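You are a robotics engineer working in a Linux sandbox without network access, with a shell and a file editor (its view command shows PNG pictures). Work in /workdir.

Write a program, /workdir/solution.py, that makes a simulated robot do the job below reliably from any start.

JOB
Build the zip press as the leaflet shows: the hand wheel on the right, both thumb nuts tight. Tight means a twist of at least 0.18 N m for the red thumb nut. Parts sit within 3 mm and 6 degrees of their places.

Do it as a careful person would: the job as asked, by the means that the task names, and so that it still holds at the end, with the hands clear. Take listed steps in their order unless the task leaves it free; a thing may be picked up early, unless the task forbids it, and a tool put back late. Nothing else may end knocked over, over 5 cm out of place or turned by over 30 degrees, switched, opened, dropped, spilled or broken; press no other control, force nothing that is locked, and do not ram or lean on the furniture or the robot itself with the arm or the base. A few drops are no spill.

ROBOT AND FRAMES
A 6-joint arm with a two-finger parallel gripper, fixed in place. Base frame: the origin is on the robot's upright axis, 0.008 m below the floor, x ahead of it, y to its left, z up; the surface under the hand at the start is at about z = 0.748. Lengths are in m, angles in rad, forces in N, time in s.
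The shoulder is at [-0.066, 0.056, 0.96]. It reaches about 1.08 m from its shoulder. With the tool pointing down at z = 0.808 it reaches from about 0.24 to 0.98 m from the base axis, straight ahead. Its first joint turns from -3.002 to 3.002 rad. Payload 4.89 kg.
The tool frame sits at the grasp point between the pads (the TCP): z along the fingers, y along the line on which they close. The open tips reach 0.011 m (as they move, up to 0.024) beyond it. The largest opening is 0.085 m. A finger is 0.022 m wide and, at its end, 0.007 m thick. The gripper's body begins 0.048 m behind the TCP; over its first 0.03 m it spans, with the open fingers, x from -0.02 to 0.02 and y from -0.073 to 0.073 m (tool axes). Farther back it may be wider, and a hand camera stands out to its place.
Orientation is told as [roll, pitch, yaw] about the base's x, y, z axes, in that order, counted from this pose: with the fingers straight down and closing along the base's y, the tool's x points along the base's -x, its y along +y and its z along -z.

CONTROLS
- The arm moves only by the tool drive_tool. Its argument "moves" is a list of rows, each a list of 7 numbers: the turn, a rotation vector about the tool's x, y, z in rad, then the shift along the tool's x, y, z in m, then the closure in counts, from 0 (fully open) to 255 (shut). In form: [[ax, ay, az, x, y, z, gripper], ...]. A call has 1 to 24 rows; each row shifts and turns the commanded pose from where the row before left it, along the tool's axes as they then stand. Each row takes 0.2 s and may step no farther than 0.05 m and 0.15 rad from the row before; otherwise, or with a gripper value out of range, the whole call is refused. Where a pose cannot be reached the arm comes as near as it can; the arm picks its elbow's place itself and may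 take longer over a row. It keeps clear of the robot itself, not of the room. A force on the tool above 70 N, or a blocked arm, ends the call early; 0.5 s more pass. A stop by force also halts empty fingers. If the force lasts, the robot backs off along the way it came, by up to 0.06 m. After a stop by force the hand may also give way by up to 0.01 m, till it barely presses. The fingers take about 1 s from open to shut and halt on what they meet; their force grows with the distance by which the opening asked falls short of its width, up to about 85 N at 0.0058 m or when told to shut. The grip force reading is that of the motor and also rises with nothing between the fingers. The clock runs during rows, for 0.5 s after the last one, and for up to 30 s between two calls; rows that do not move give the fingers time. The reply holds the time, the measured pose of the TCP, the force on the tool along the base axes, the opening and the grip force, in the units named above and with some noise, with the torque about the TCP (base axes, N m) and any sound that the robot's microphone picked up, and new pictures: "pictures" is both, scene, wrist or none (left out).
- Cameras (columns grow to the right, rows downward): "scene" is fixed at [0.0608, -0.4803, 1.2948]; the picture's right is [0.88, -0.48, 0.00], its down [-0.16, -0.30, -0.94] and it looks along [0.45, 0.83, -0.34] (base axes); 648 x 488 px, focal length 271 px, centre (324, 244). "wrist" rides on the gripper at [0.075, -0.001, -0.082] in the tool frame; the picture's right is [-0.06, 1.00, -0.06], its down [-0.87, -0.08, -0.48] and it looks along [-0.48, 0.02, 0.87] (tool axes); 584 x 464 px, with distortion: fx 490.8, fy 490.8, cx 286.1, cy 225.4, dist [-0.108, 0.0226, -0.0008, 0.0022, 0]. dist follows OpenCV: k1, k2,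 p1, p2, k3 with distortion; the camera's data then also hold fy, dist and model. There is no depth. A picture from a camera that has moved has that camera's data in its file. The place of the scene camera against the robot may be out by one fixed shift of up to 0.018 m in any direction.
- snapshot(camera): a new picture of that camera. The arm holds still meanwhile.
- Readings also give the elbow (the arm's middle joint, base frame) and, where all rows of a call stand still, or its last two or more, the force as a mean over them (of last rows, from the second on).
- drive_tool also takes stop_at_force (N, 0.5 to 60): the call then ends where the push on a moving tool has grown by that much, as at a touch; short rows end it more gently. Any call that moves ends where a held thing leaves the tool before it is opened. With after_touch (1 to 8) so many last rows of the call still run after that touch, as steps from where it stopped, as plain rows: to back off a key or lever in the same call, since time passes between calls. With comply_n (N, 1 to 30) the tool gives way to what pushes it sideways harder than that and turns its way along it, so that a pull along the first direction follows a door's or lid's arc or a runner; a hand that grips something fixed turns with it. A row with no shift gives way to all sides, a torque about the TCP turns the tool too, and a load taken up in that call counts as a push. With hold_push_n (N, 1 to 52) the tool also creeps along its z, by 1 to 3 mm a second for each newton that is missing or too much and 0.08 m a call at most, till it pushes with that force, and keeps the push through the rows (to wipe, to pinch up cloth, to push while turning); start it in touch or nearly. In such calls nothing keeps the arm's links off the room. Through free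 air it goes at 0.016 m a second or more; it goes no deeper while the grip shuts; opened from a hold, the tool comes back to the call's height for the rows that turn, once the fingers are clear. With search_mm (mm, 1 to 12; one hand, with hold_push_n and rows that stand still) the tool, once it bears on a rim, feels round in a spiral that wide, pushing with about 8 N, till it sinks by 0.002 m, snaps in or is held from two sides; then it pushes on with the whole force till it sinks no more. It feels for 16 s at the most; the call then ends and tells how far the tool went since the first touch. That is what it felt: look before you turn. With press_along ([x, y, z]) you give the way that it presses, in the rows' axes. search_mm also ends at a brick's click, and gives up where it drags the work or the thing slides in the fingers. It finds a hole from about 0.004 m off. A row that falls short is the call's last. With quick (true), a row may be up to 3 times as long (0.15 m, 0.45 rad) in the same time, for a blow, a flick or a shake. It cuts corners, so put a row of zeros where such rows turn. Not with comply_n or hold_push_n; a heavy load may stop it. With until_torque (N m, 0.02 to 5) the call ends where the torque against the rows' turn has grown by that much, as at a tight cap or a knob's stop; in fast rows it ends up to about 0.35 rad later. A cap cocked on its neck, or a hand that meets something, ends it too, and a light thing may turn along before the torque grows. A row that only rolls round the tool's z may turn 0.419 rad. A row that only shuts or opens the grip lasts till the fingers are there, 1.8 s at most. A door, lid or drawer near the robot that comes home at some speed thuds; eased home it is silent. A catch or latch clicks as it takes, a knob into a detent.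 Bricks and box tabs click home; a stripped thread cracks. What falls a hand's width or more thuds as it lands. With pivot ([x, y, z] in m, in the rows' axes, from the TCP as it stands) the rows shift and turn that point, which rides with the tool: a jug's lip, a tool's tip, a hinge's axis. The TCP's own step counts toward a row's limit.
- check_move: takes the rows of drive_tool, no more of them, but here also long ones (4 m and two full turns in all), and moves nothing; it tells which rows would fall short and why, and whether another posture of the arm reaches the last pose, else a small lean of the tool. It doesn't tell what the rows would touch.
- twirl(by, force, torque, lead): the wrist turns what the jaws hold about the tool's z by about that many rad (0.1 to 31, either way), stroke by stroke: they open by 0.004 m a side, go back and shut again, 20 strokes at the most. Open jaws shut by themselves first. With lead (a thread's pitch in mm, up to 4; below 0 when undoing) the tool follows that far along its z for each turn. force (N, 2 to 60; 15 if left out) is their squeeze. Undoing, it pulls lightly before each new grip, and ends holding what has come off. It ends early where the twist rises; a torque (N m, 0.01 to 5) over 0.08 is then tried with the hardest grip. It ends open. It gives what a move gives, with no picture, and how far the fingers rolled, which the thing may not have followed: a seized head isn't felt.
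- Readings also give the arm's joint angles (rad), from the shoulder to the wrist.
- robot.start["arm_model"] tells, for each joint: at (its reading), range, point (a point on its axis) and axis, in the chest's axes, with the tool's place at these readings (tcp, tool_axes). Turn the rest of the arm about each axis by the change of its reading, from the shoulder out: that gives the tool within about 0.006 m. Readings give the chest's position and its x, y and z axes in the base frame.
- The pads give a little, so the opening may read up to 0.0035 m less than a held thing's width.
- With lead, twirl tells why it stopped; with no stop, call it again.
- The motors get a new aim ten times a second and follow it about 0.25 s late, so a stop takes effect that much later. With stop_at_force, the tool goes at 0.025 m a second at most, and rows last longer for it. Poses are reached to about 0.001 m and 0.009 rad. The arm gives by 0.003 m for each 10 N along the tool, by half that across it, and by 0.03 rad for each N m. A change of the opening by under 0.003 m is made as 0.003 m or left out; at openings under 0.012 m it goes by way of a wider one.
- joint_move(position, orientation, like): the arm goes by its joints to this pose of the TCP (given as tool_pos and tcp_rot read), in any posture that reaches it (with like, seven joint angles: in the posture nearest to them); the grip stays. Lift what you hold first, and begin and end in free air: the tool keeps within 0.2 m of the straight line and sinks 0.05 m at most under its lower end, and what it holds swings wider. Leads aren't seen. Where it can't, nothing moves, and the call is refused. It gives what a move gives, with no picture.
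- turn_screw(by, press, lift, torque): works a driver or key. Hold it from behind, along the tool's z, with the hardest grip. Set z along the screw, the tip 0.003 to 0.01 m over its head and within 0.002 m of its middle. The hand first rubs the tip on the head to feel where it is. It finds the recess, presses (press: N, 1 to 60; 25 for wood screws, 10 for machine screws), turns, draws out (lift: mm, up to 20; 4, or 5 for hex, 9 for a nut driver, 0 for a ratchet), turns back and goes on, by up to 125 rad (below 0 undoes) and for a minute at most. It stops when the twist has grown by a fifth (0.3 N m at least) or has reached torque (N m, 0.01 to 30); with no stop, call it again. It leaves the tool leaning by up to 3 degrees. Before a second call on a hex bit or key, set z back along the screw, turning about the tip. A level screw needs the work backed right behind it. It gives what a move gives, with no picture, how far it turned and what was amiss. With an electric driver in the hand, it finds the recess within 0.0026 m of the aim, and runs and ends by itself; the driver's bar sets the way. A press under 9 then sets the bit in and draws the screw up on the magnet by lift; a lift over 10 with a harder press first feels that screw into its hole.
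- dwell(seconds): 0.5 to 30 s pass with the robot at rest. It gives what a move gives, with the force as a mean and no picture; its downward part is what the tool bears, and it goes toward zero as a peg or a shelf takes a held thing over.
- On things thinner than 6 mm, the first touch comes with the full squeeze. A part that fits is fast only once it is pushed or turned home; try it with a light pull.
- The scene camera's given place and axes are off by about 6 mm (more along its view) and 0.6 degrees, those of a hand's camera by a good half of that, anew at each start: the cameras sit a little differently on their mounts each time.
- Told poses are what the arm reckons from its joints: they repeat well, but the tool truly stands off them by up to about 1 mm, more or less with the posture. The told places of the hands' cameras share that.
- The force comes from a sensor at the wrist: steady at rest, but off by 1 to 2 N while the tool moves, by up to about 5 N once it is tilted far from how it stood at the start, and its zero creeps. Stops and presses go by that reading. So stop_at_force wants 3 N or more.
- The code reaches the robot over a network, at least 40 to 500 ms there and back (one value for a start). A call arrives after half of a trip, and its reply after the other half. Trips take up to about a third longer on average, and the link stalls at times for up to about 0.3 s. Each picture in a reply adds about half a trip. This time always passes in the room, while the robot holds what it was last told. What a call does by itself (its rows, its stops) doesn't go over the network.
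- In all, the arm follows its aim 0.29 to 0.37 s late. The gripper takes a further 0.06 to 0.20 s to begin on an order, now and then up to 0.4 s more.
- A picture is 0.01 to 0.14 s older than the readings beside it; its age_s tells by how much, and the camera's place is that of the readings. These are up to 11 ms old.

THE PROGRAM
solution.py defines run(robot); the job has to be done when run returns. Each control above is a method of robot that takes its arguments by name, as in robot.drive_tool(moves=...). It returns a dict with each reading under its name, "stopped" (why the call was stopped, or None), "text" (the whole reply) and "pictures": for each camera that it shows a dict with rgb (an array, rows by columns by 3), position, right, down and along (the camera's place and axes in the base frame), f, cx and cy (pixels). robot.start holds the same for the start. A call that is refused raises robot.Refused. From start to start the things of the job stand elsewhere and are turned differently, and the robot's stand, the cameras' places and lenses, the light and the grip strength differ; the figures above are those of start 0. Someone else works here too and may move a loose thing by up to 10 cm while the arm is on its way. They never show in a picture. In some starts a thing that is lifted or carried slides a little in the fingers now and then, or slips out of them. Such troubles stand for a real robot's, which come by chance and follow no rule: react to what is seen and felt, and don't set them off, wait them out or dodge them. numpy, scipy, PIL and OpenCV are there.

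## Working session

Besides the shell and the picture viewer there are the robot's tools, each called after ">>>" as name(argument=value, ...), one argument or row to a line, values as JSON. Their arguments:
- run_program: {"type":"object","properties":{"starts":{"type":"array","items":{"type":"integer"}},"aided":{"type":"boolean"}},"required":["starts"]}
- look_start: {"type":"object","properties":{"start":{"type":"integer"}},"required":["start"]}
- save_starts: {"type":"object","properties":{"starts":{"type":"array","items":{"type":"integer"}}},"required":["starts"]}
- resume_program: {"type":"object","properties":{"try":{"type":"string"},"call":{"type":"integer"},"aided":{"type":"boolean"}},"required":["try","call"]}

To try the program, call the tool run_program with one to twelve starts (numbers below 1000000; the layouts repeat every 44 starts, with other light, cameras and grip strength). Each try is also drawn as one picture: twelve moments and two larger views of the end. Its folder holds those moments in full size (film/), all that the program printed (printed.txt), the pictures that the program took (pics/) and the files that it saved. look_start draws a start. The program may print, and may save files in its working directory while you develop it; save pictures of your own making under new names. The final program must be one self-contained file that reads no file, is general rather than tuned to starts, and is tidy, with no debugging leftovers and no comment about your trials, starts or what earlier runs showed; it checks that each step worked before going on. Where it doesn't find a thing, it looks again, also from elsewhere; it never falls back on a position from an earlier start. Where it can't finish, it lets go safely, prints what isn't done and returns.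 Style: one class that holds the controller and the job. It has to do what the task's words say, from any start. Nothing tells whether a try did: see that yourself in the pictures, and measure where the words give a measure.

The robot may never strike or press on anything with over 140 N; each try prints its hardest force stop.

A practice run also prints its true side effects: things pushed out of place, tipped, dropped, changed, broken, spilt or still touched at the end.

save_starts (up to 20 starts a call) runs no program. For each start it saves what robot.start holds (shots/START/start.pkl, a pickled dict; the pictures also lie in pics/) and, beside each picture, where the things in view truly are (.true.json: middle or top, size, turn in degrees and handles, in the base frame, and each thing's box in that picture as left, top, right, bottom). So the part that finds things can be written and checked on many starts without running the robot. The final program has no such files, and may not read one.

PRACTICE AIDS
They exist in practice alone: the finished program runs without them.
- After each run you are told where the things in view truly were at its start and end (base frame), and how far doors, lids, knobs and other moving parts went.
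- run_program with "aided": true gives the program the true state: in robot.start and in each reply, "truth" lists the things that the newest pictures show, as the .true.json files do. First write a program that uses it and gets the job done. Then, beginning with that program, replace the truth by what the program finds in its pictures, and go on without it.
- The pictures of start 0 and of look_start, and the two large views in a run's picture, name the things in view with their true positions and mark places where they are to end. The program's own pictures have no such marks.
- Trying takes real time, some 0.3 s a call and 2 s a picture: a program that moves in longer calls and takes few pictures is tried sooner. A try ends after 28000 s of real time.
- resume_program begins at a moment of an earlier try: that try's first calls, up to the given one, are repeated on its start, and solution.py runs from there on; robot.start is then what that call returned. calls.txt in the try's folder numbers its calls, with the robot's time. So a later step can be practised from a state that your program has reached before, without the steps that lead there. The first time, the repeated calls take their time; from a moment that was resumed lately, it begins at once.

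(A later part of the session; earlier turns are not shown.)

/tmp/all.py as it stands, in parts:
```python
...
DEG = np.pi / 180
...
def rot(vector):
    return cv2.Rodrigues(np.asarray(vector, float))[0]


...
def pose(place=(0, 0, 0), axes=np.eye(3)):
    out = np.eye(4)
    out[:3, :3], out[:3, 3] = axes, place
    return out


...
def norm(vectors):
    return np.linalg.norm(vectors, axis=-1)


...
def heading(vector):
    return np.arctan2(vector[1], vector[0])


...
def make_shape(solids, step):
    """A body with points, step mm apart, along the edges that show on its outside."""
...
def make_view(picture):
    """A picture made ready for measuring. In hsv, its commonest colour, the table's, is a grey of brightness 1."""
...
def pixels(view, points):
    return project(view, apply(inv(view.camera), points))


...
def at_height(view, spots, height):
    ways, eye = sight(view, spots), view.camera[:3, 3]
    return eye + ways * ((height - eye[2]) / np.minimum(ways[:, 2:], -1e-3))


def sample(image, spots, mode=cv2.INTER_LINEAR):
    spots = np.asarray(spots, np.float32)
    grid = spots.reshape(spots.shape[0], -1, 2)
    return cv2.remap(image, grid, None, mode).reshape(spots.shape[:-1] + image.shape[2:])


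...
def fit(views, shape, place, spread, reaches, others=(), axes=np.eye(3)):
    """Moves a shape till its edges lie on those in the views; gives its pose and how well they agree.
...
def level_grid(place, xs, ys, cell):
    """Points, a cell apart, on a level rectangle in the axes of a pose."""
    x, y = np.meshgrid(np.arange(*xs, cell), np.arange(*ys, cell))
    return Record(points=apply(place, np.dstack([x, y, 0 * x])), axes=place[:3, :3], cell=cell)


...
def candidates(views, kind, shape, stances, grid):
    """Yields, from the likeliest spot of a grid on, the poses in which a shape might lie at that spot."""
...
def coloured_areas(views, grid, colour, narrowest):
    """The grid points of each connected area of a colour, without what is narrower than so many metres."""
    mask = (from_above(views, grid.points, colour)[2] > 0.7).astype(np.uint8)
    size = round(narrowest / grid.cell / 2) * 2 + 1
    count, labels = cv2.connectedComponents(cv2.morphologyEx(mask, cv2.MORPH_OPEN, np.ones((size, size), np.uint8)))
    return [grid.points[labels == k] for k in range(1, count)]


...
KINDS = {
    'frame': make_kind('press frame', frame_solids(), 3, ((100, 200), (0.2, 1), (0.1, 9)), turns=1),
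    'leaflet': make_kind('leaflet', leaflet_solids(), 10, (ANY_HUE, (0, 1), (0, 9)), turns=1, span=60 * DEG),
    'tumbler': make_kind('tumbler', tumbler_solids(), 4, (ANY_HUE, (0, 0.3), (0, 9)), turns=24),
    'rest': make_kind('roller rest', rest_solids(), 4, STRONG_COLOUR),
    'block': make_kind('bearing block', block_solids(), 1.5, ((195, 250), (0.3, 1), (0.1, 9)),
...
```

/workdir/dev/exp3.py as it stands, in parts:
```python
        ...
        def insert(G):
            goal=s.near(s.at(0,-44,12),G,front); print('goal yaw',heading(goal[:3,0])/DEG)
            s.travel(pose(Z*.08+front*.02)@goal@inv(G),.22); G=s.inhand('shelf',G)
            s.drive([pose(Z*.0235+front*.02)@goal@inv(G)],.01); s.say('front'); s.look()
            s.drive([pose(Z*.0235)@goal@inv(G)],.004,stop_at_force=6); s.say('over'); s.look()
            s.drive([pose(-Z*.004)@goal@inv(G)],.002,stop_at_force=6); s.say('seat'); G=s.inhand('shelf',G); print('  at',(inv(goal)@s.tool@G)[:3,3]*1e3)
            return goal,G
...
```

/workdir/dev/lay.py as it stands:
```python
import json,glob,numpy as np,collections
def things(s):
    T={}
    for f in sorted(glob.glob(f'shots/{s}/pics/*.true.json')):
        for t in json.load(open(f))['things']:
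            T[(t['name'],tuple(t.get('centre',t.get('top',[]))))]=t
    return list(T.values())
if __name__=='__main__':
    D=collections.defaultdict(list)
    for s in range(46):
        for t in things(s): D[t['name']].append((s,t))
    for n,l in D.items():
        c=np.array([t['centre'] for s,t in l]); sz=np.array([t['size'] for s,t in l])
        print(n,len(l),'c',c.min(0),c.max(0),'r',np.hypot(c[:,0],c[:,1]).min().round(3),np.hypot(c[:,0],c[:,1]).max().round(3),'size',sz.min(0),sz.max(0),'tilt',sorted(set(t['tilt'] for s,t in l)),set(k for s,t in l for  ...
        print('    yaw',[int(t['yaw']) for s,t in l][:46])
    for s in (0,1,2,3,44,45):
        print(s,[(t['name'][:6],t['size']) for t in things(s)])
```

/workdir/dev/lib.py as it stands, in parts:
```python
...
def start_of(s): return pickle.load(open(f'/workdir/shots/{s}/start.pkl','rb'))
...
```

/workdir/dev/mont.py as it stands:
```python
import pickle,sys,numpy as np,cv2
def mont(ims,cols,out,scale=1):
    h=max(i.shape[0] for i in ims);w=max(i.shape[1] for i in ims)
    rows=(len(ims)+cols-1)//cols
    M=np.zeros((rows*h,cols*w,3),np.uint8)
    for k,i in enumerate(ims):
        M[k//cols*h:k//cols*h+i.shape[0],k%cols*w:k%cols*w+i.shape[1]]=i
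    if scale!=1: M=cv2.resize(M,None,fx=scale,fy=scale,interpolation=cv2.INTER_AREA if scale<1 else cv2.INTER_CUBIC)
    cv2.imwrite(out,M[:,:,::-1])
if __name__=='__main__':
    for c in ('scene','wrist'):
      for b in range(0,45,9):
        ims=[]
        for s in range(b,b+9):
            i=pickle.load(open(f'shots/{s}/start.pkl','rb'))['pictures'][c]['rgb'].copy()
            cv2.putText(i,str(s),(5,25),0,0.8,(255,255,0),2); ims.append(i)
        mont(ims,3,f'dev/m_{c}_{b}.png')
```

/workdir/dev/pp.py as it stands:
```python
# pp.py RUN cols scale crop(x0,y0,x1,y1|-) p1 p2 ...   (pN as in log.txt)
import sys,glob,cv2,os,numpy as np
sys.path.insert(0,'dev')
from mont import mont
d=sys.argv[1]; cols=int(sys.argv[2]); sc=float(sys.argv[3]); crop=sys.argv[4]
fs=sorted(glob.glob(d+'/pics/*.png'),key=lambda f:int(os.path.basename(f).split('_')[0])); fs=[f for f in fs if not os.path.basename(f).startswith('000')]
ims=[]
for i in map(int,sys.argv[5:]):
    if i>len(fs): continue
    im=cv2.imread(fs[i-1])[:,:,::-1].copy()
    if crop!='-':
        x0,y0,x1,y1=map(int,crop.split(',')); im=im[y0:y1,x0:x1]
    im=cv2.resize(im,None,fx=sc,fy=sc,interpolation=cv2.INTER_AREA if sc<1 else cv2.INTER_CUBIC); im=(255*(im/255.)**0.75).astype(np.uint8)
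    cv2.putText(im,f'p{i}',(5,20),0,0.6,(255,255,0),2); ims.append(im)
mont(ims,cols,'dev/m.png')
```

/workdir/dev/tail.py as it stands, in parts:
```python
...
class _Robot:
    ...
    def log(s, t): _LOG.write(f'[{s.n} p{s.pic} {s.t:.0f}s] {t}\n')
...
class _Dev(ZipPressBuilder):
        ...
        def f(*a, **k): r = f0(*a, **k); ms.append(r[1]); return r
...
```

```bash
cd /workdir; grep -n "STEP right thumb" runs/014_start46/log.txt | head -1; awk '/STEP right thumb/{f=1} f' runs/014_start46/log.txt | grep -v "drive1 \[\]" | cut -c1-210; python3 dev/pp.py runs/014_start47 4 0.62 - 1 2 3 4 5 6 7 8
```

```text
152:[183 p59 567s] STEP right thumb nut
[183 p59 567s] STEP right thumb nut
[185 p60 571s]   match nut 0.80 v1 g10 [-248.2  120.2    0. ] yaw46 tip0 moved [-0.6  0.   0. ]
[185 p60 571s] PICK nut [-248.2  120.2    0. ] yaw46 tip0 tilt0 w25/37 cost0.2 -> final [ 57.9 -16.8  88.7] yaw0 tip0
[187 p61 575s]   match nut 0.80 v1 g1 [-248.6  120.2    0. ] yaw46 tip0 moved [-0.4  0.   0. ]
[188 p61 579s]    drive12 [6] [-247.5  120.8   28. ] F[-0.3  0.1  0.4] w37.6 
[190 p62 581s]   hold 0.68 w-0.3 at [ 0.2  0.  28.1] d[0.2 0.  0.2] [-0.   0.2 -0. ]
[191 p62 585s]    drive12 [20] [-247.8  120.    82.7] F[-0.6  0.1 -1.1] w24.8 
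[192 p62 588s]    drive23 [] [-83.3  74.9 151. ] F[-0.1  0.1  0.1] w0.0 ['heard: thud', 'stopped in row 12: the held thing left the tool; the commanded pose is now the measured one']
[192 p62 588s] TROUBLE a move ended early (stopped in row 12: the held thing left the tool; the commanded pose is now the measured one)
[193 p62 589s]    drive1 [25] [-83.3  74.6 154.2] F[ 0.3  0.6 -0.1] w0.0 
[193 p62 589s] STEP right thumb nut
[199 p65 601s]   match nut 0.77 v3 g10 [-124.3   87.1    5.3] yaw-73 tip47 moved [ 2.1 -6.4  5.3]
[201 p66 607s]   match nut 0.52 v1 g10 [-127.6  101.8    5.3] yaw96 tip47 moved [-1.2 10.9  5.3]
[201 p66 607s]   match nut 0.00 v1 g2 [-30.5  33.1   5.3] yaw-46 tip47 moved [-7.4 -1.4 -0. ]
[203 p67 612s]   match nut 0.74 v1 g10 [-124.1   86.4    5.3] yaw-71 tip47 moved [ 2.5 -5.6  5.3]
[203 p67 612s] PICK nut [-124.1   86.4    5.3] yaw-71 tip47 tilt15 w25/37 cost2.1 -> PARK [140. 115.   0.] yaw91 tip0
[205 p68 619s]   match nut 0.63 v1 g1 [-124.3   86.9    5.3] yaw-71 tip47 moved [-0.2  0.5  0. ]
[206 p68 623s]    drive11 [6] [-130.4   97.    33.3] F[ 0.1 -0.1 -0.3] w36.8 
[208 p69 624s]   hold 0.74 w-0.3 at [ 5.   0.  30.2] d[-1.4  0.   0.5] [-0.3 -2.   0.2]
[209 p69 628s]    drive11 [20] [-142.4  105.2   86.3] F[-0.4  0.2 -1.1] w24.8 
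[211 p70 632s]   hold 0.70 w-0.3 at [ 4.9  0.1 30.2] d[-0.   0.1  0. ] [-0.2 -0.2  0.1]
[211 p70 632s] TROUBLE the thumb nut has shifted too far in the fingers
[212 p70 637s]    drive18 [25] [140.4 101.6 157.5] F[ 0.1  0.5 -1.5] w24.8 
[213 p70 638s]    drive1 [25] [140.4 101.5 157.3] F[ 0.2  0.4 -1.5] w24.8 
[214 p70 640s]    drive1 [25] [140.4 101.5 157.3] F[ 0.2  0.5 -1.6] w24.8 
[215 p70 641s]    drive1 [25] [140.4 101.5 157.3] F[ 0.3  0.4 -1.5] w24.8 
[216 p70 642s]    drive1 [25] [140.4 101.5 157.3] F[ 0.2  0.5 -1.5] w24.8 
[217 p70 644s]    drive1 [25] [140.4 101.5 157.3] F[ 0.3  0.4 -1.6] w24.8 
[218 p70 645s]    drive1 [25] [140.4 101.5 157.3] F[ 0.1  0.5 -1.5] w24.8 
[219 p70 646s]    drive1 [25] [140.4 101.5 157.3] F[ 0.3  0.6 -1.7] w24.8 
[220 p70 648s]    drive1 [25] [140.4 101.5 157.3] F[ 0.3  0.6 -1.6] w24.8 
[221 p70 649s]    drive1 [25] [140.4 101.5 157.3] F[ 0.4  0.4 -1.4] w24.8 
[222 p70 650s]    drive1 [25] [140.4 101.5 157.3] F[ 0.3  0.4 -1.7] w24.8 
[223 p70 652s]    drive1 [25] [140.4 101.4 157.3] F[ 0.5  0.4 -1.7] w24.8 
[224 p70 653s]    drive1 [25] [140.4 101.5 157.3] F[ 0.3  0.2 -1.7] w24.8 
```

View /workdir/dev/m.png

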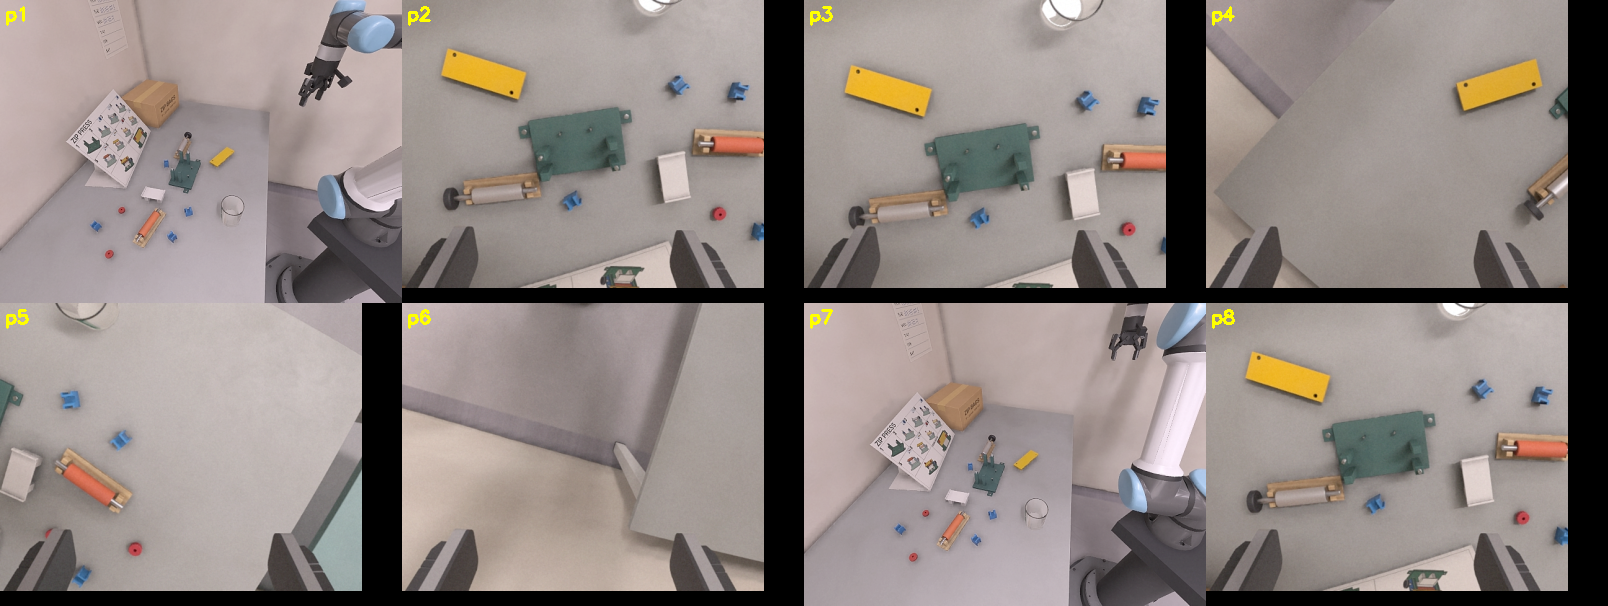

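```bash
cd /workdir && cat > dev/t_ff.py <<'E'
import sys; sys.path.insert(0,'dev')
from lib import *
def load(f):
    p=json.load(open(f[:-3]+'json')); p['rgb']=cv2.imread(f)[:,:,::-1].copy(); return p
for d in sys.argv[1:]:
    fs=sorted(glob.glob(d+'/pics/*_wrist.png'),key=lambda f:int(os.path.basename(f).split('_')[0]))
    v=make_view(load(fs[1])); v.clear=v.inside.copy(); v.clear[360:,:130]=0; v.clear[360:,430:]=0
    spot=at_height(v,[[286,225]],.76)[0]; kind=KINDS['frame']; shape=make_shape(kind.solids,kind.step)
    grid = level_grid(pose(np.r_[spot[:2], .745]), (-0.35, 0.35), (-0.35, 0.35), 0.003); out=''
    for poses in islice(candidates([v], kind, shape, [np.eye(4)], grid), 2):
        poses += [place @ pose(-0.04 * Y, rot(Z * np.pi)) for place in poses]
        R=[fit([v], shape, place, [0.02, 0.02, 0.02, 0, 0, 0.2], (12, 9, 6, 4, 3)) for place in poses]
        out+=' | '+' '.join(f'{m:.2f}({heading(P[:3,0])/DEG:.0f},{(P[2,3]-.745)*1e3:.0f})' for P,m in R)
    print(d[5:],round(v.grain,1),out)
E
python3 dev/t_ff.py runs/014_* runs/013_*
```

```text
014_start46 0.9  | 0.74(-46,-14) 0.40(134,-11) 0.14(77,-7) 0.11(-107,2) 0.40(134,-11) 0.74(-46,-14) 0.12(-105,-11) 0.18(74,-15) | 0.40(134,-11) 0.26(-53,0) 0.16(92,-14) 0.12(-99,-12) 0.74(-46,-14) 0.19(126,1) 0.12(-89,-15) 0.19(79,-9)
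014_start47 1.6  | 0.28(-46,-11) 0.15(130,-9) 0.07(-103,-16) 0.08(78,-18) 0.23(134,-7) 0.26(-48,-19) 0.08(79,-7) 0.08(-100,-15) | 0.34(-46,-16) 0.16(137,-9) 0.07(80,-5) 0.12(-105,-15) 0.28(134,-7) 0.28(-44,-20) 0.09(-101,-3) 0.13(75,-18)
014_start48 1.5  | 0.70(-47,-11) 0.37(133,-11) 0.10(-99,-3) 0.09(81,-5) 0.37(133,-10) 0.70(-47,-11) 0.08(83,4) 0.11(-101,1) | 0.37(133,-10) 0.22(-47,-11) 0.10(92,-9) 0.11(-171,-9) 0.70(-47,-11) 0.17(134,-8) 0.09(-88,-9) 0.09(8,-12)
014_start49 0.7  | 0.67(-89,-28) 0.67(-89,-28) 0.28(90,-15) 0.30(91,-24) 0.29(91,-14) 0.29(91,-15) 0.66(-89,-27) 0.67(-89,-28) | 0.28(91,-9) 0.28(91,-9) 0.22(-96,-2) 0.21(-82,-3) 0.65(-89,-27) 0.66(-89,-27) 0.15(84,-1) 0.19(100,1)
014_start50 1.6  | 0.66(-52,-27) 0.32(128,-22) 0.08(4,-13) 0.10(-177,-6) 0.32(128,-22) 0.66(-52,-27) 0.10(-175,-14) 0.10(4,-5) | 0.33(128,-24) 0.19(-58,-7) 0.09(26,-20) 0.09(-173,-2) 0.66(-52,-27) 0.12(122,1) 0.12(-153,-17) 0.08(5,1)
014_start51 1.0  | 0.74(-49,-6) 0.38(131,-6) 0.12(-105,3) 0.12(5,-10) 0.38(131,-6) 0.74(-49,-6) 0.12(76,-4) 0.14(-178,-13) | 0.32(131,2) 0.25(-55,-5) 0.15(90,-0) 0.11(-164,-10) 0.74(-49,-6) 0.15(123,-2) 0.10(-90,3) 0.09(17,-16)
014_start52 0.8 
014_start53 1.0  | 0.65(-46,-10) 0.29(133,2) 0.14(90,-2) 0.12(-90,-3) 0.32(134,-10) 0.65(-46,-10) 0.11(-89,-1) 0.16(91,-5) | 0.30(133,2) 0.21(-44,3) 0.19(92,-6) 0.12(-178,-5) 0.65(-46,-9) 0.20(134,5) 0.12(-90,-2) 0.10(0,-4)
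013_start0 1.2 
013_start34 1.4  | 0.38(-42,-23) 0.21(134,-16) 0.16(18,-28) 0.13(-92,-9) 0.28(138,-2) 0.57(-42,-44) 0.19(-164,-26) 0.14(88,-8) | 0.31(139,-8) 0.31(-39,-17) 0.12(21,-10) 0.14(-170,-6) 0.49(-41,-35) 0.26(140,5) 0.13(-158,-9) 0.13(9,8)
```

```bash
cd /workdir && python3 dev/pp.py runs/014_start52 3 0.62 - 1 2 3 && cp dev/m.png /tmp/m1.png && python3 dev/pp.py runs/013_start0 3 0.62 - 1 2 3 && python3 -c "
import cv2,numpy as np
cv2.imwrite('dev/m.png',np.vstack([cv2.imread('/tmp/m1.png'),cv2.imread('dev/m.png')]))"; python3 - <<'E'
import sys; sys.path.insert(0,'/workdir/dev')
from lib import *
for s in range(0,44,2):
    st=start_of(s); print(s,np.round(st['tool_pos'],2),np.round(st['pictures']['scene']['position'],2),end=' | ')
E
```

```text
0 [0.18 0.6  1.05] [ 0.06 -0.48  1.29] | 2 [0.58 0.19 1.08] [ 0.06 -0.48  1.45] | 4 [ 0.55 -0.08  1.1 ] [0.24 0.65 1.45] | 6 [0.16 0.43 1.05] [0.23 0.64 1.43] | 8 [0.55 0.1  1.06] [0.06 0.5  1.43] | 10 [0.2  0.4  1.05] [0.4  0.64 1.44] | 12 [0.4  0.47 1.08] [0.06 0.65 1.28] | 14 [0.16 0.5  1.12] [0.06 0.64 1.43] | 16 [ 0.44 -0.06  1.06] [0.23 0.64 1.28] | 18 [0.47 0.38 1.04] [ 0.05 -0.63  1.44] | 20 [ 0.52 -0.17  1.04] [0.4  0.63 1.29] | 22 [0.35 0.47 1.06] [0.4  0.64 1.28] | 24 [0.54 0.13 1.05] [0.4  0.49 1.44] | 26 [0.32 0.44 1.03] [0.4  0.64 1.27] | 28 [0.44 0.21 1.05] [0.23 0.65 1.43] | 30 [0.43 0.18 1.04] [0.22 0.64 1.43] | 32 [0.41 0.27 1.07] [0.06 0.64 1.27] | 34 [0.56 0.05 1.06] [0.07 0.64 1.43] | 36 [0.34 0.38 1.13] [0.07 0.64 1.28] | 38 [0.55 0.17 1.06] [0.23 0.5  1.44] | 40 [0.52 0.28 1.04] [0.23 0.65 1.44] | 42 [0.48 0.43 1.06] [ 0.06 -0.48  1.29] | 
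```

View /workdir/dev/m.png

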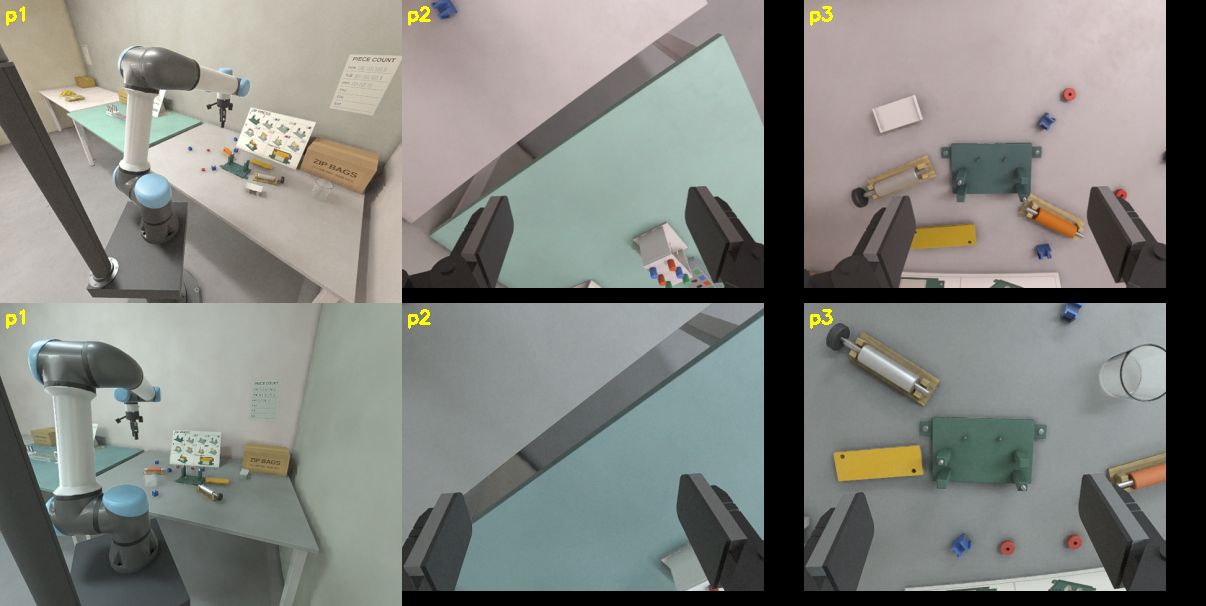

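```bash
cd /workdir && cat > dev/t_sc.py <<'E'
import sys; sys.path.insert(0,'dev')
from lib import *
import time
def load(f):
    p=json.load(open(f[:-3]+'json')); p['rgb']=cv2.imread(f)[:,:,::-1].copy(); return p
kind=KINDS['frame']; shape=make_shape(kind.solids,kind.step)
foot=np.array([.06,0,.745])
for f in [f'shots/{s}/pics/000_scene.png' for s in range(46)]+sorted(glob.glob('runs/014*/pics/000_scene.png')):
    v=make_view(load(f)); t=time.time()
    areas=coloured_areas([v],level_grid(pose(foot+.015*Z),(-1,1),(-1,1),.005),kind.colour,.02)
    out=[]
    for a in areas:
        if not .3<norm(a.mean(0)-foot)<.95: continue
        hsv=np.median(sample(v.hsv,pixels(v,a)),0)
        out.append((abs(np.log(len(a)*25e-6/.03)),f'({a.mean(0)[0]:.2f},{a.mean(0)[1]:.2f}) A{len(a)*25e-6:.3f} s{hsv[1]:.2f} v{hsv[2]:.2f}'))
    print(f.split('/')[1][-3:],' | '.join(o[1] for o in sorted(out)[:3]))
E
python3 dev/t_sc.py
```

```text
0 (-0.01,0.94) A0.019 s0.28 v0.93 | (0.48,0.43) A0.017 s0.31 v0.43 | (0.49,0.58) A0.002 s0.34 v0.34
1 (0.05,0.93) A0.021 s0.22 v1.16 | (0.53,0.44) A0.018 s0.31 v0.46
2 (0.54,0.31) A0.017 s0.37 v0.43 | (-0.22,0.81) A0.133 s0.31 v1.23
3 (0.63,0.37) A0.020 s0.41 v0.46 | (-0.08,0.86) A0.180 s0.28 v1.36
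4 (0.62,0.43) A0.019 s0.45 v0.56
5 (0.63,-0.15) A0.016 s0.34 v0.63 | (0.61,0.70) A0.288 s0.25 v1.16
6 (0.63,0.35) A0.016 s0.27 v0.50
7 (0.55,0.40) A0.018 s0.30 v0.32
8 (0.45,0.48) A0.017 s0.36 v0.73
9 (0.64,0.39) A0.018 s0.32 v0.59
10 (0.54,0.30) A0.017 s0.37 v0.47
11 (0.58,0.28) A0.017 s0.40 v0.45
12 (0.45,0.50) A0.018 s0.40 v0.52
13 (0.50,0.44) A0.017 s0.38 v0.62
14 (0.12,0.89) A0.048 s0.26 v1.18 | (0.68,0.40) A0.015 s0.40 v0.50 | (0.14,-0.30) A0.003 s0.40 v0.99
15 (0.46,0.50) A0.018 s0.40 v0.65
16 (0.60,0.41) A0.016 s0.33 v0.60
17 (0.69,-0.14) A0.020 s0.36 v0.45
18 (0.16,0.90) A0.050 s0.22 v1.20 | (-0.24,0.84) A0.063 s0.22 v1.38 | (0.55,0.28) A0.013 s0.27 v0.54
19 (0.60,0.44) A0.023 s0.40 v0.39 | (-0.06,0.85) A0.082 s0.31 v1.13
20 (0.62,0.31) A0.015 s0.34 v0.67
21 (0.60,0.43) A0.016 s0.27 v0.45 | (0.11,0.94) A0.009 s0.30 v1.15 | (-0.18,0.65) A0.004 s0.33 v1.37
22 (0.51,0.37) A0.019 s0.35 v0.73
23 (0.44,0.44) A0.018 s0.36 v0.51
24 (0.60,0.45) A0.018 s0.40 v0.75
25 (0.53,0.39) A0.018 s0.39 v0.54
26 (-0.14,0.79) A0.021 s0.22 v1.29 | (0.54,0.50) A0.016 s0.32 v0.51 | (-0.26,-0.09) A0.004 s0.38 v0.84
27 (0.52,0.54) A0.020 s0.43 v0.72
28 (0.58,0.37) A0.017 s0.46 v0.59
29 (0.64,0.39) A0.017 s0.37 v0.54
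30 (0.48,0.44) A0.016 s0.35 v0.55 | (-0.23,0.85) A0.079 s0.27 v1.42 | (0.06,-0.38) A0.002 s0.37 v0.77
31 (0.59,0.25) A0.019 s0.37 v0.42 | (0.09,0.85) A0.126 s0.24 v0.95
32 (0.51,0.46) A0.017 s0.39 v0.54
33 (-0.06,0.77) A0.020 s0.22 v1.21 | (0.59,0.35) A0.018 s0.41 v0.44
34 (0.52,0.56) A0.015 s0.31 v0.59
35 (0.54,0.50) A0.015 s0.31 v0.53
36 (0.59,0.53) A0.018 s0.38 v0.57
37 (0.45,0.41) A0.017 s0.33 v0.69
38 (0.63,0.44) A0.020 s0.36 v0.58
39 (0.53,0.48) A0.017 s0.38 v0.47
40 (0.68,0.41) A0.018 s0.32 v0.51
41 (0.47,0.46) A0.019 s0.36 v0.62
42 (0.19,0.90) A0.045 s0.27 v0.92 | (0.71,0.39) A0.018 s0.32 v0.42
43 (0.59,0.39) A0.016 s0.32 v0.53
44 (-0.19,0.87) A0.045 s0.22 v1.12 | (0.45,0.45) A0.017 s0.30 v0.54
45 (0.02,0.91) A0.034 s0.21 v0.84 | (0.53,0.43) A0.020 s0.34 v0.55
t46 (0.57,0.35) A0.017 s0.38 v0.51 | (-0.15,0.77) A0.056 s0.24 v1.29
t47 (0.61,0.40) A0.017 s0.35 v0.48
t48 (0.60,0.45) A0.017 s0.33 v0.43
t49 (0.64,-0.17) A0.016 s0.29 v0.52 | (0.51,0.84) A0.005 s0.21 v1.23 | (0.48,0.60) A0.004 s0.21 v1.22
t50 (0.63,0.37) A0.018 s0.32 v0.56
t51 (0.56,0.40) A0.019 s0.39 v0.76
t52 (-0.14,0.90) A0.046 s0.25 v1.28 | (0.42,0.42) A0.016 s0.32 v0.55
t53 (0.65,0.36) A0.019 s0.38 v0.65
```

```bash
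cd /workdir && for s in 48 50 51; do echo "== $s"; grep -v "drive1 \[\]" runs/014_start$s/log.txt | grep -B4 -A9 "TROUBLE" | grep -v "STEP\|\[25\]" | cut -c1-135; done
```

```text
== 48
[93 p35 190s] PICK block [-156.4 -175.4   -0. ] yaw25 tip0 tilt0 w20/32 cost0.1 -> final [-58.4   0.   40.9] yaw-0 tip0
[95 p36 194s]   match block 0.88 v1 g1 [-156.1 -175.4   -0. ] yaw25 tip0 moved [ 0.3  0.  -0. ]
[96 p36 197s]    drive11 [6] [-156.7 -175.3   38.7] F[-0.1 -0.4 -0.5] w32.0 
[97 p36 199s]   hold 0.00 w-20.2 at [-0.  -0.  38.9] d[0. 0. 0.] [0. 0. 0.]
[99 p36 202s] TROUBLE the bearing block isn't in the fingers
[103 p37 214s]   match block 0.89 v1 g16 [-118.9 -232.9   -0. ] yaw27 tip0 moved [  0.7  -0.8 -29.2]
[105 p38 216s]   match block 0.88 v1 g16 [-119.  -232.9   -0. ] yaw27 tip0 moved [  1.4  -1.4 -29.2]
[105 p38 216s] PICK block [-119.  -232.9   -0. ] yaw27 tip0 tilt0 w20/32 cost0.1 -> final [-58.4   0.   40.9] yaw-0 tip0
[108 p39 226s]   match block 0.87 v1 g1 [-119.  -233.3   -0. ] yaw27 tip0 moved [ 0.  -0.4 -0. ]
[109 p39 229s]    drive11 [6] [-119.3 -232.5   38.4] F[-0.3 -0.6  0.1] w32.3 
[111 p40 231s]   hold 0.65 w-0.2 at [ 1.  -0.1 38.7] d[ 1.  -0.1 -0.2] [0.1 0.2 0. ]
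[112 p40 234s]    drive12 [20] [-119.5 -232.9   93.5] F[-0.1  0.4 -0.9] w20.0 
--
[177 p59 358s]    drive11 [6] [-119.6  100.8   27.2] F[-0.1 -0.   0. ] w37.1 
[179 p60 360s]   hold 0.69 w-0.5 at [-0.5 -0.1 28.3] d[-0.5 -0.1  0.4] [-0.  -0.5  0. ]
[180 p60 364s]    drive12 [20] [-119.8  100.8   82.4] F[-0.3 -0.3 -1.2] w24.8 
[181 p60 366s]    drive14 [] [-95.9  74.7 149.1] F[-0.5  0.5 -0.4] w0.0 ['heard: thud', 'stopped in row 6: the held thing left the tool
[181 p60 366s] TROUBLE a move ended early (stopped in row 6: the held thing left the tool; the commanded pose is now the measured one)
[184 p61 371s]   match nut 0.81 v1 g10 [-86.1 157.3   0. ] yaw44 tip0 moved [0.8 1.6 0. ]
[184 p61 371s] PICK nut [-86.1 157.3   0. ] yaw44 tip0 tilt0 w25/37 cost0.2 -> final [-58.4  16.9  89.5] yaw-0 tip0
[186 p62 375s]   match nut 0.79 v1 g1 [-86.2 157.1   0. ] yaw44 tip0 moved [-0.1 -0.2  0. ]
[187 p62 378s]    drive12 [6] [-85.5 157.1  28. ] F[ 0.4 -0.2 -0.3] w37.6 
[189 p63 380s]   hold 0.76 w-1.0 at [ 0.6 -0.1 28.4] d[ 0.6 -0.1  0.4] [-0.   0.9 -0. ]
[190 p63 383s]    drive12 [20] [-85.3 157.2  83.7] F[ 0.2 -0.5 -1.1] w24.3 
[192 p64 388s]   hold 0.77 w-1.0 at [ 0.2 -0.  28.7] d[-0.4  0.   0.3] [-0.1 -0.2  0. ]
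--
[256 p80 873s]   match shelf 0.57 v1 g1 [   0.2 -166.4   -0. ] yaw24 tip0 moved [-0.   0.2 -0. ]
[257 p80 876s]    drive12 [6] [ -34.  -192.4   61.4] F[ 0.8 -0.5 -0.1] w15.2 
[259 p81 878s]   hold 0.80 w0.4 at [ -9.3 -41.8  60.9] d[ 0.5  0.2 -0.8] [-0.1 -0.2 -0. ]
[260 p81 880s]    drive12 [20] [ -34.3 -192.6   84.6] F[ 0.7 -0.4 -0.4] w0.0 ['stopped in row 6: the held thing left the tool; the comm
[260 p81 880s] TROUBLE a move ended early (stopped in row 6: the held thing left the tool; the commanded pose is now the measured one)
[267 p84 897s]   match shelf 0.82 v3 g16 [   0.6 -166.7   -0. ] yaw25 tip0 moved [-1.2 -0.7 -0. ]
[269 p85 902s]   match shelf 0.61 v1 g16 [   3.9 -165.1   -0. ] yaw25 tip0 moved [-0.9  0.1 -0. ]
[271 p86 906s]   match shelf 0.70 v1 g16 [   0.7 -166.7   -0. ] yaw25 tip0 moved [-1.8 -0.1 -0. ]
[271 p86 906s] PICK shelf [   0.7 -166.7   -0. ] yaw25 tip0 tilt0 w4/16 cost0.2 -> final [  0.  -42.8  11.7] yaw-0 tip0
[273 p87 910s]   match shelf 0.80 v1 g1 [   0.6 -167.1   -0. ] yaw25 tip0 moved [-0.1 -0.4 -0. ]
[274 p87 913s]    drive12 [6] [  43.  -158.3   61.7] F[-0.2 -0.2 -0.2] w15.7 
[276 p88 915s]   hold 0.70 w0.4 at [-9.5 41.6 61.5] d[ 0.3 -0.4 -0.3] [ 0.3 -0.   0.2]
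== 50
[39 p20 79s] PICK block [-96.7 111.2   0. ] yaw59 tip0 tilt0 w20/32 cost0.2 -> final [-58.2   0.   11.6] yaw0 tip0
[41 p21 82s]   match block 0.84 v1 g1 [-96.7 111.1   0. ] yaw59 tip0 moved [-0.1 -0.2 -0. ]
[42 p21 85s]    drive11 [6] [-96.6 111.7  38.9] F[-0.4 -0.   0.7] w32.7 
[43 p21 87s]   hold 0.00 w-20.2 at [-0.   0.  38.9] d[0. 0. 0.] [0. 0. 0.]
[45 p21 90s] TROUBLE the bearing block isn't in the fingers
[49 p22 102s]   match block 0.76 v1 g16 [-111.2  204.9    0. ] yaw58 tip0 moved [ 1.5  1.  -0. ]
[51 p23 105s]   match block 0.89 v1 g16 [-111.2  204.5    0. ] yaw58 tip0 moved [ 0.  -0.4 -0. ]
[51 p23 105s]   match block 0.82 v1 g1 [-169.9  106.8   -0. ] yaw-13 tip0 moved [-0.2 -0.1 -0. ]
[51 p23 105s] PICK block [-111.2  204.5    0. ] yaw58 tip0 tilt0 w20/32 cost0.2 -> final [-58.2   0.   11.6] yaw0 tip0
[54 p24 114s]   match block 0.84 v1 g1 [-111.1  204.6    0. ] yaw58 tip0 moved [ 0.1  0.1 -0. ]
[55 p24 117s]    drive11 [6] [-111.3  205.    38.8] F[ 0. -0.  1.] w32.1 
[57 p25 119s]   hold 0.59 w-0.2 at [-0.8 -0.4 39.6] d[-0.8 -0.4  0.7] [-0.2 -0.8  0.1]
[58 p25 122s]    drive12 [20] [-111.3  204.6   93.5] F[-0.2  0.8 -0.2] w20.0 
[59 p25 124s]    drive12 [] [-71.2 111.3 168.3] F[-0.6  0.7  0.4] w0.0 ['heard: thud', 'stopped in row 8: the held thing left the tool;
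[59 p25 124s] TROUBLE a move ended early (stopped in row 8: the held thing left the tool; the commanded pose is now the measured one)
[62 p26 130s]   match block 0.89 v1 g16 [ -50.4 -181.8   -0. ] yaw57 tip0 moved [ 0.2 -0.1 -0. ]
[62 p26 130s] PICK block [ -50.4 -181.8   -0. ] yaw57 tip0 tilt0 w20/32 cost0.2 -> final [-58.2   0.   11.6] yaw0 tip0
[64 p27 133s]   match block 0.82 v1 g1 [ -50.5 -181.7   -0. ] yaw58 tip0 moved [-0.1  0.1 -0. ]
[65 p27 136s]    drive11 [6] [ -50.1 -181.4   38.9] F[-0.1  0.2  0.9] w32.4 
[67 p28 138s]   hold 0.62 w-0.2 at [-0.2 -0.4 39.2] d[-0.2 -0.4  0.3] [ 0.1  0.3 -0.1]
[68 p28 141s]    drive12 [20] [ -50.3 -181.7   93.9] F[-0.4  0.  -0.9] w20.0 
[70 p29 144s]   hold 0.58 w-0.2 at [-0.7 -0.5 39.6] d[-0.6 -0.   0.4] [ 0.1 -0.4  0.2]
== 51
[65 p27 150s]    drive12 [6] [-132.9 -116.3   39.7] F[-0.5  0.6  1.2] w33.3 
[67 p28 152s]   hold 0.64 w-0.0 at [-1.2 -0.2 40.2] d[-1.2 -0.2  0.9] [ 0.  -0.4 -0.1]
[68 p28 156s]    drive12 [20] [-132.8 -116.6   94.1] F[ 0.3  0.5 -0.2] w20.7 
[69 p28 158s]    drive21 [] [-120.4 -105.1  161. ] F[-0.2  0.4  0.6] w0.0 ['stopped in row 4: the held thing left the tool; the command
[69 p28 158s] TROUBLE a move ended early (stopped in row 4: the held thing left the tool; the commanded pose is now the measured one)
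[72 p29 164s]   match block 0.86 v1 g16 [-59.2 167.3  -0. ] yaw53 tip0 moved [-0.1 -0.1 -0. ]
[72 p29 164s] PICK block [-59.2 167.3  -0. ] yaw53 tip0 tilt0 w21/33 cost0.2 -> final [59.7  0.  11.9] yaw-0 tip0
[74 p30 168s]   match block 0.86 v1 g1 [-59.4 167.3  -0. ] yaw53 tip0 moved [-0.2 -0.   0. ]
[75 p30 172s]    drive12 [6] [-59.2 167.6  39.5] F[-0.3  0.8  0.5] w32.6 
[77 p31 174s]   hold 0.61 w-0.0 at [-0.1 -0.2 39.9] d[-0.1 -0.2  0.7] [ 0.1  0.  -0. ]
[78 p31 178s]    drive12 [20] [-58.5 167.3  94.7] F[-0.3  0.8  0.2] w20.7 
[80 p32 182s]   hold 0.65 w-0.0 at [-1.3 -0.3 40.9] d[-1.2 -0.1  0.9] [ 0.1 -0.7  0.2]
--
[169 p59 380s]    drive12 [6] [256.1 156.2  27.4] F[0.8 0.6 1.4] w62.6 
[171 p60 382s]   hold 0.86 w-0.2 at [-0.7 -0.1 28. ] d[-0.7 -0.1  0.3] [-0.2 -0.   0.1]
[172 p60 386s]    drive12 [20] [256.4 156.2  82.3] F[ 0.2  1.  -1.2] w49.6 
[173 p60 388s]    drive12 [] [164.1 127.2 155.1] F[0.3 0.7 1. ] w6.5 ['heard: thud', 'stopped in row 6: the held thing left the tool; t
[173 p60 388s] TROUBLE a move ended early (stopped in row 6: the held thing left the tool; the commanded pose is now the measured one)
[176 p60 399s]    drive24 [5] [  -0.4 -235.3   23.7] F[0.6 0.2 2.3] w0.0 ['stopped in row 24']
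[186 p64 417s]   match bridge 0.15 v3 g3 [ 232.5 -184.7   -0. ] yaw7 tip0 moved [1.7 0.1 0. ]
[186 p64 417s]   match bridge 0.07 v3 g5 [ 229.  -187.7   -0. ] yaw4 tip0 moved [ 16.7  -3.1 -19.6]
[186 p64 417s]   match bridge 0.08 v3 g4 [ 204.3 -197.3   -0. ] yaw4 tip0 moved [  5.    5.1 -19.6]
[210 p76 457s]   match bridge 0.82 v12 g8 [242.6 153.2  -0. ] yaw-6 tip0 moved [ 0.1  0.7 -0. ]
[212 p77 465s]   match bridge 0.84 v1 g8 [242.9 152.8  -0. ] yaw-6 tip0 moved [ 0.2 -0.4 -0. ]
[212 p77 465s] PICK bridge [242.9 152.8  -0. ] yaw-6 tip0 tilt0 w50/62 cost0.4 -> final [-0.   0.  72.2] yaw-0 tip0
[214 p78 470s]   match bridge 0.02 v1 g1 [242.  152.5  -0. ] yaw-6 tip0 moved [-0.8 -0.3 -0. ]
[214 p78 470s] TROUBLE the bridge plate is no longer where it was
[217 p79 477s]   match bridge 0.96 v1 g8 [339.1 153.4  -0. ] yaw-6 tip0 moved [ 2.7  0.3 -0. ]
[219 p80 480s]   match bridge 0.93 v1 g8 [339.3 153.3  -0. ] yaw-6 tip0 moved [ 0.1 -0.1 -0. ]
[219 p80 480s] PICK bridge [339.3 153.3  -0. ] yaw-6 tip0 tilt0 w50/62 cost0.4 -> final [-0.   0.  72.2] yaw-0 tip0
[221 p81 484s]   match bridge 0.91 v1 g1 [339.3 153.4  -0. ] yaw-6 tip0 moved [ 0.   0.1 -0. ]
[222 p81 488s]    drive12 [6] [339.6 153.1  27.7] F[0.6 0.7 1.1] w61.9 
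[224 p82 490s]   hold 0.85 w-0.2 at [-0.  -0.1 28.6] d[-0.  -0.1  0.9] [-0.2  0.2 -0.2]
[225 p82 494s]    drive11 [20] [339.7 153.6  83.3] F[ 0.1  0.9 -0.9] w49.6 
```

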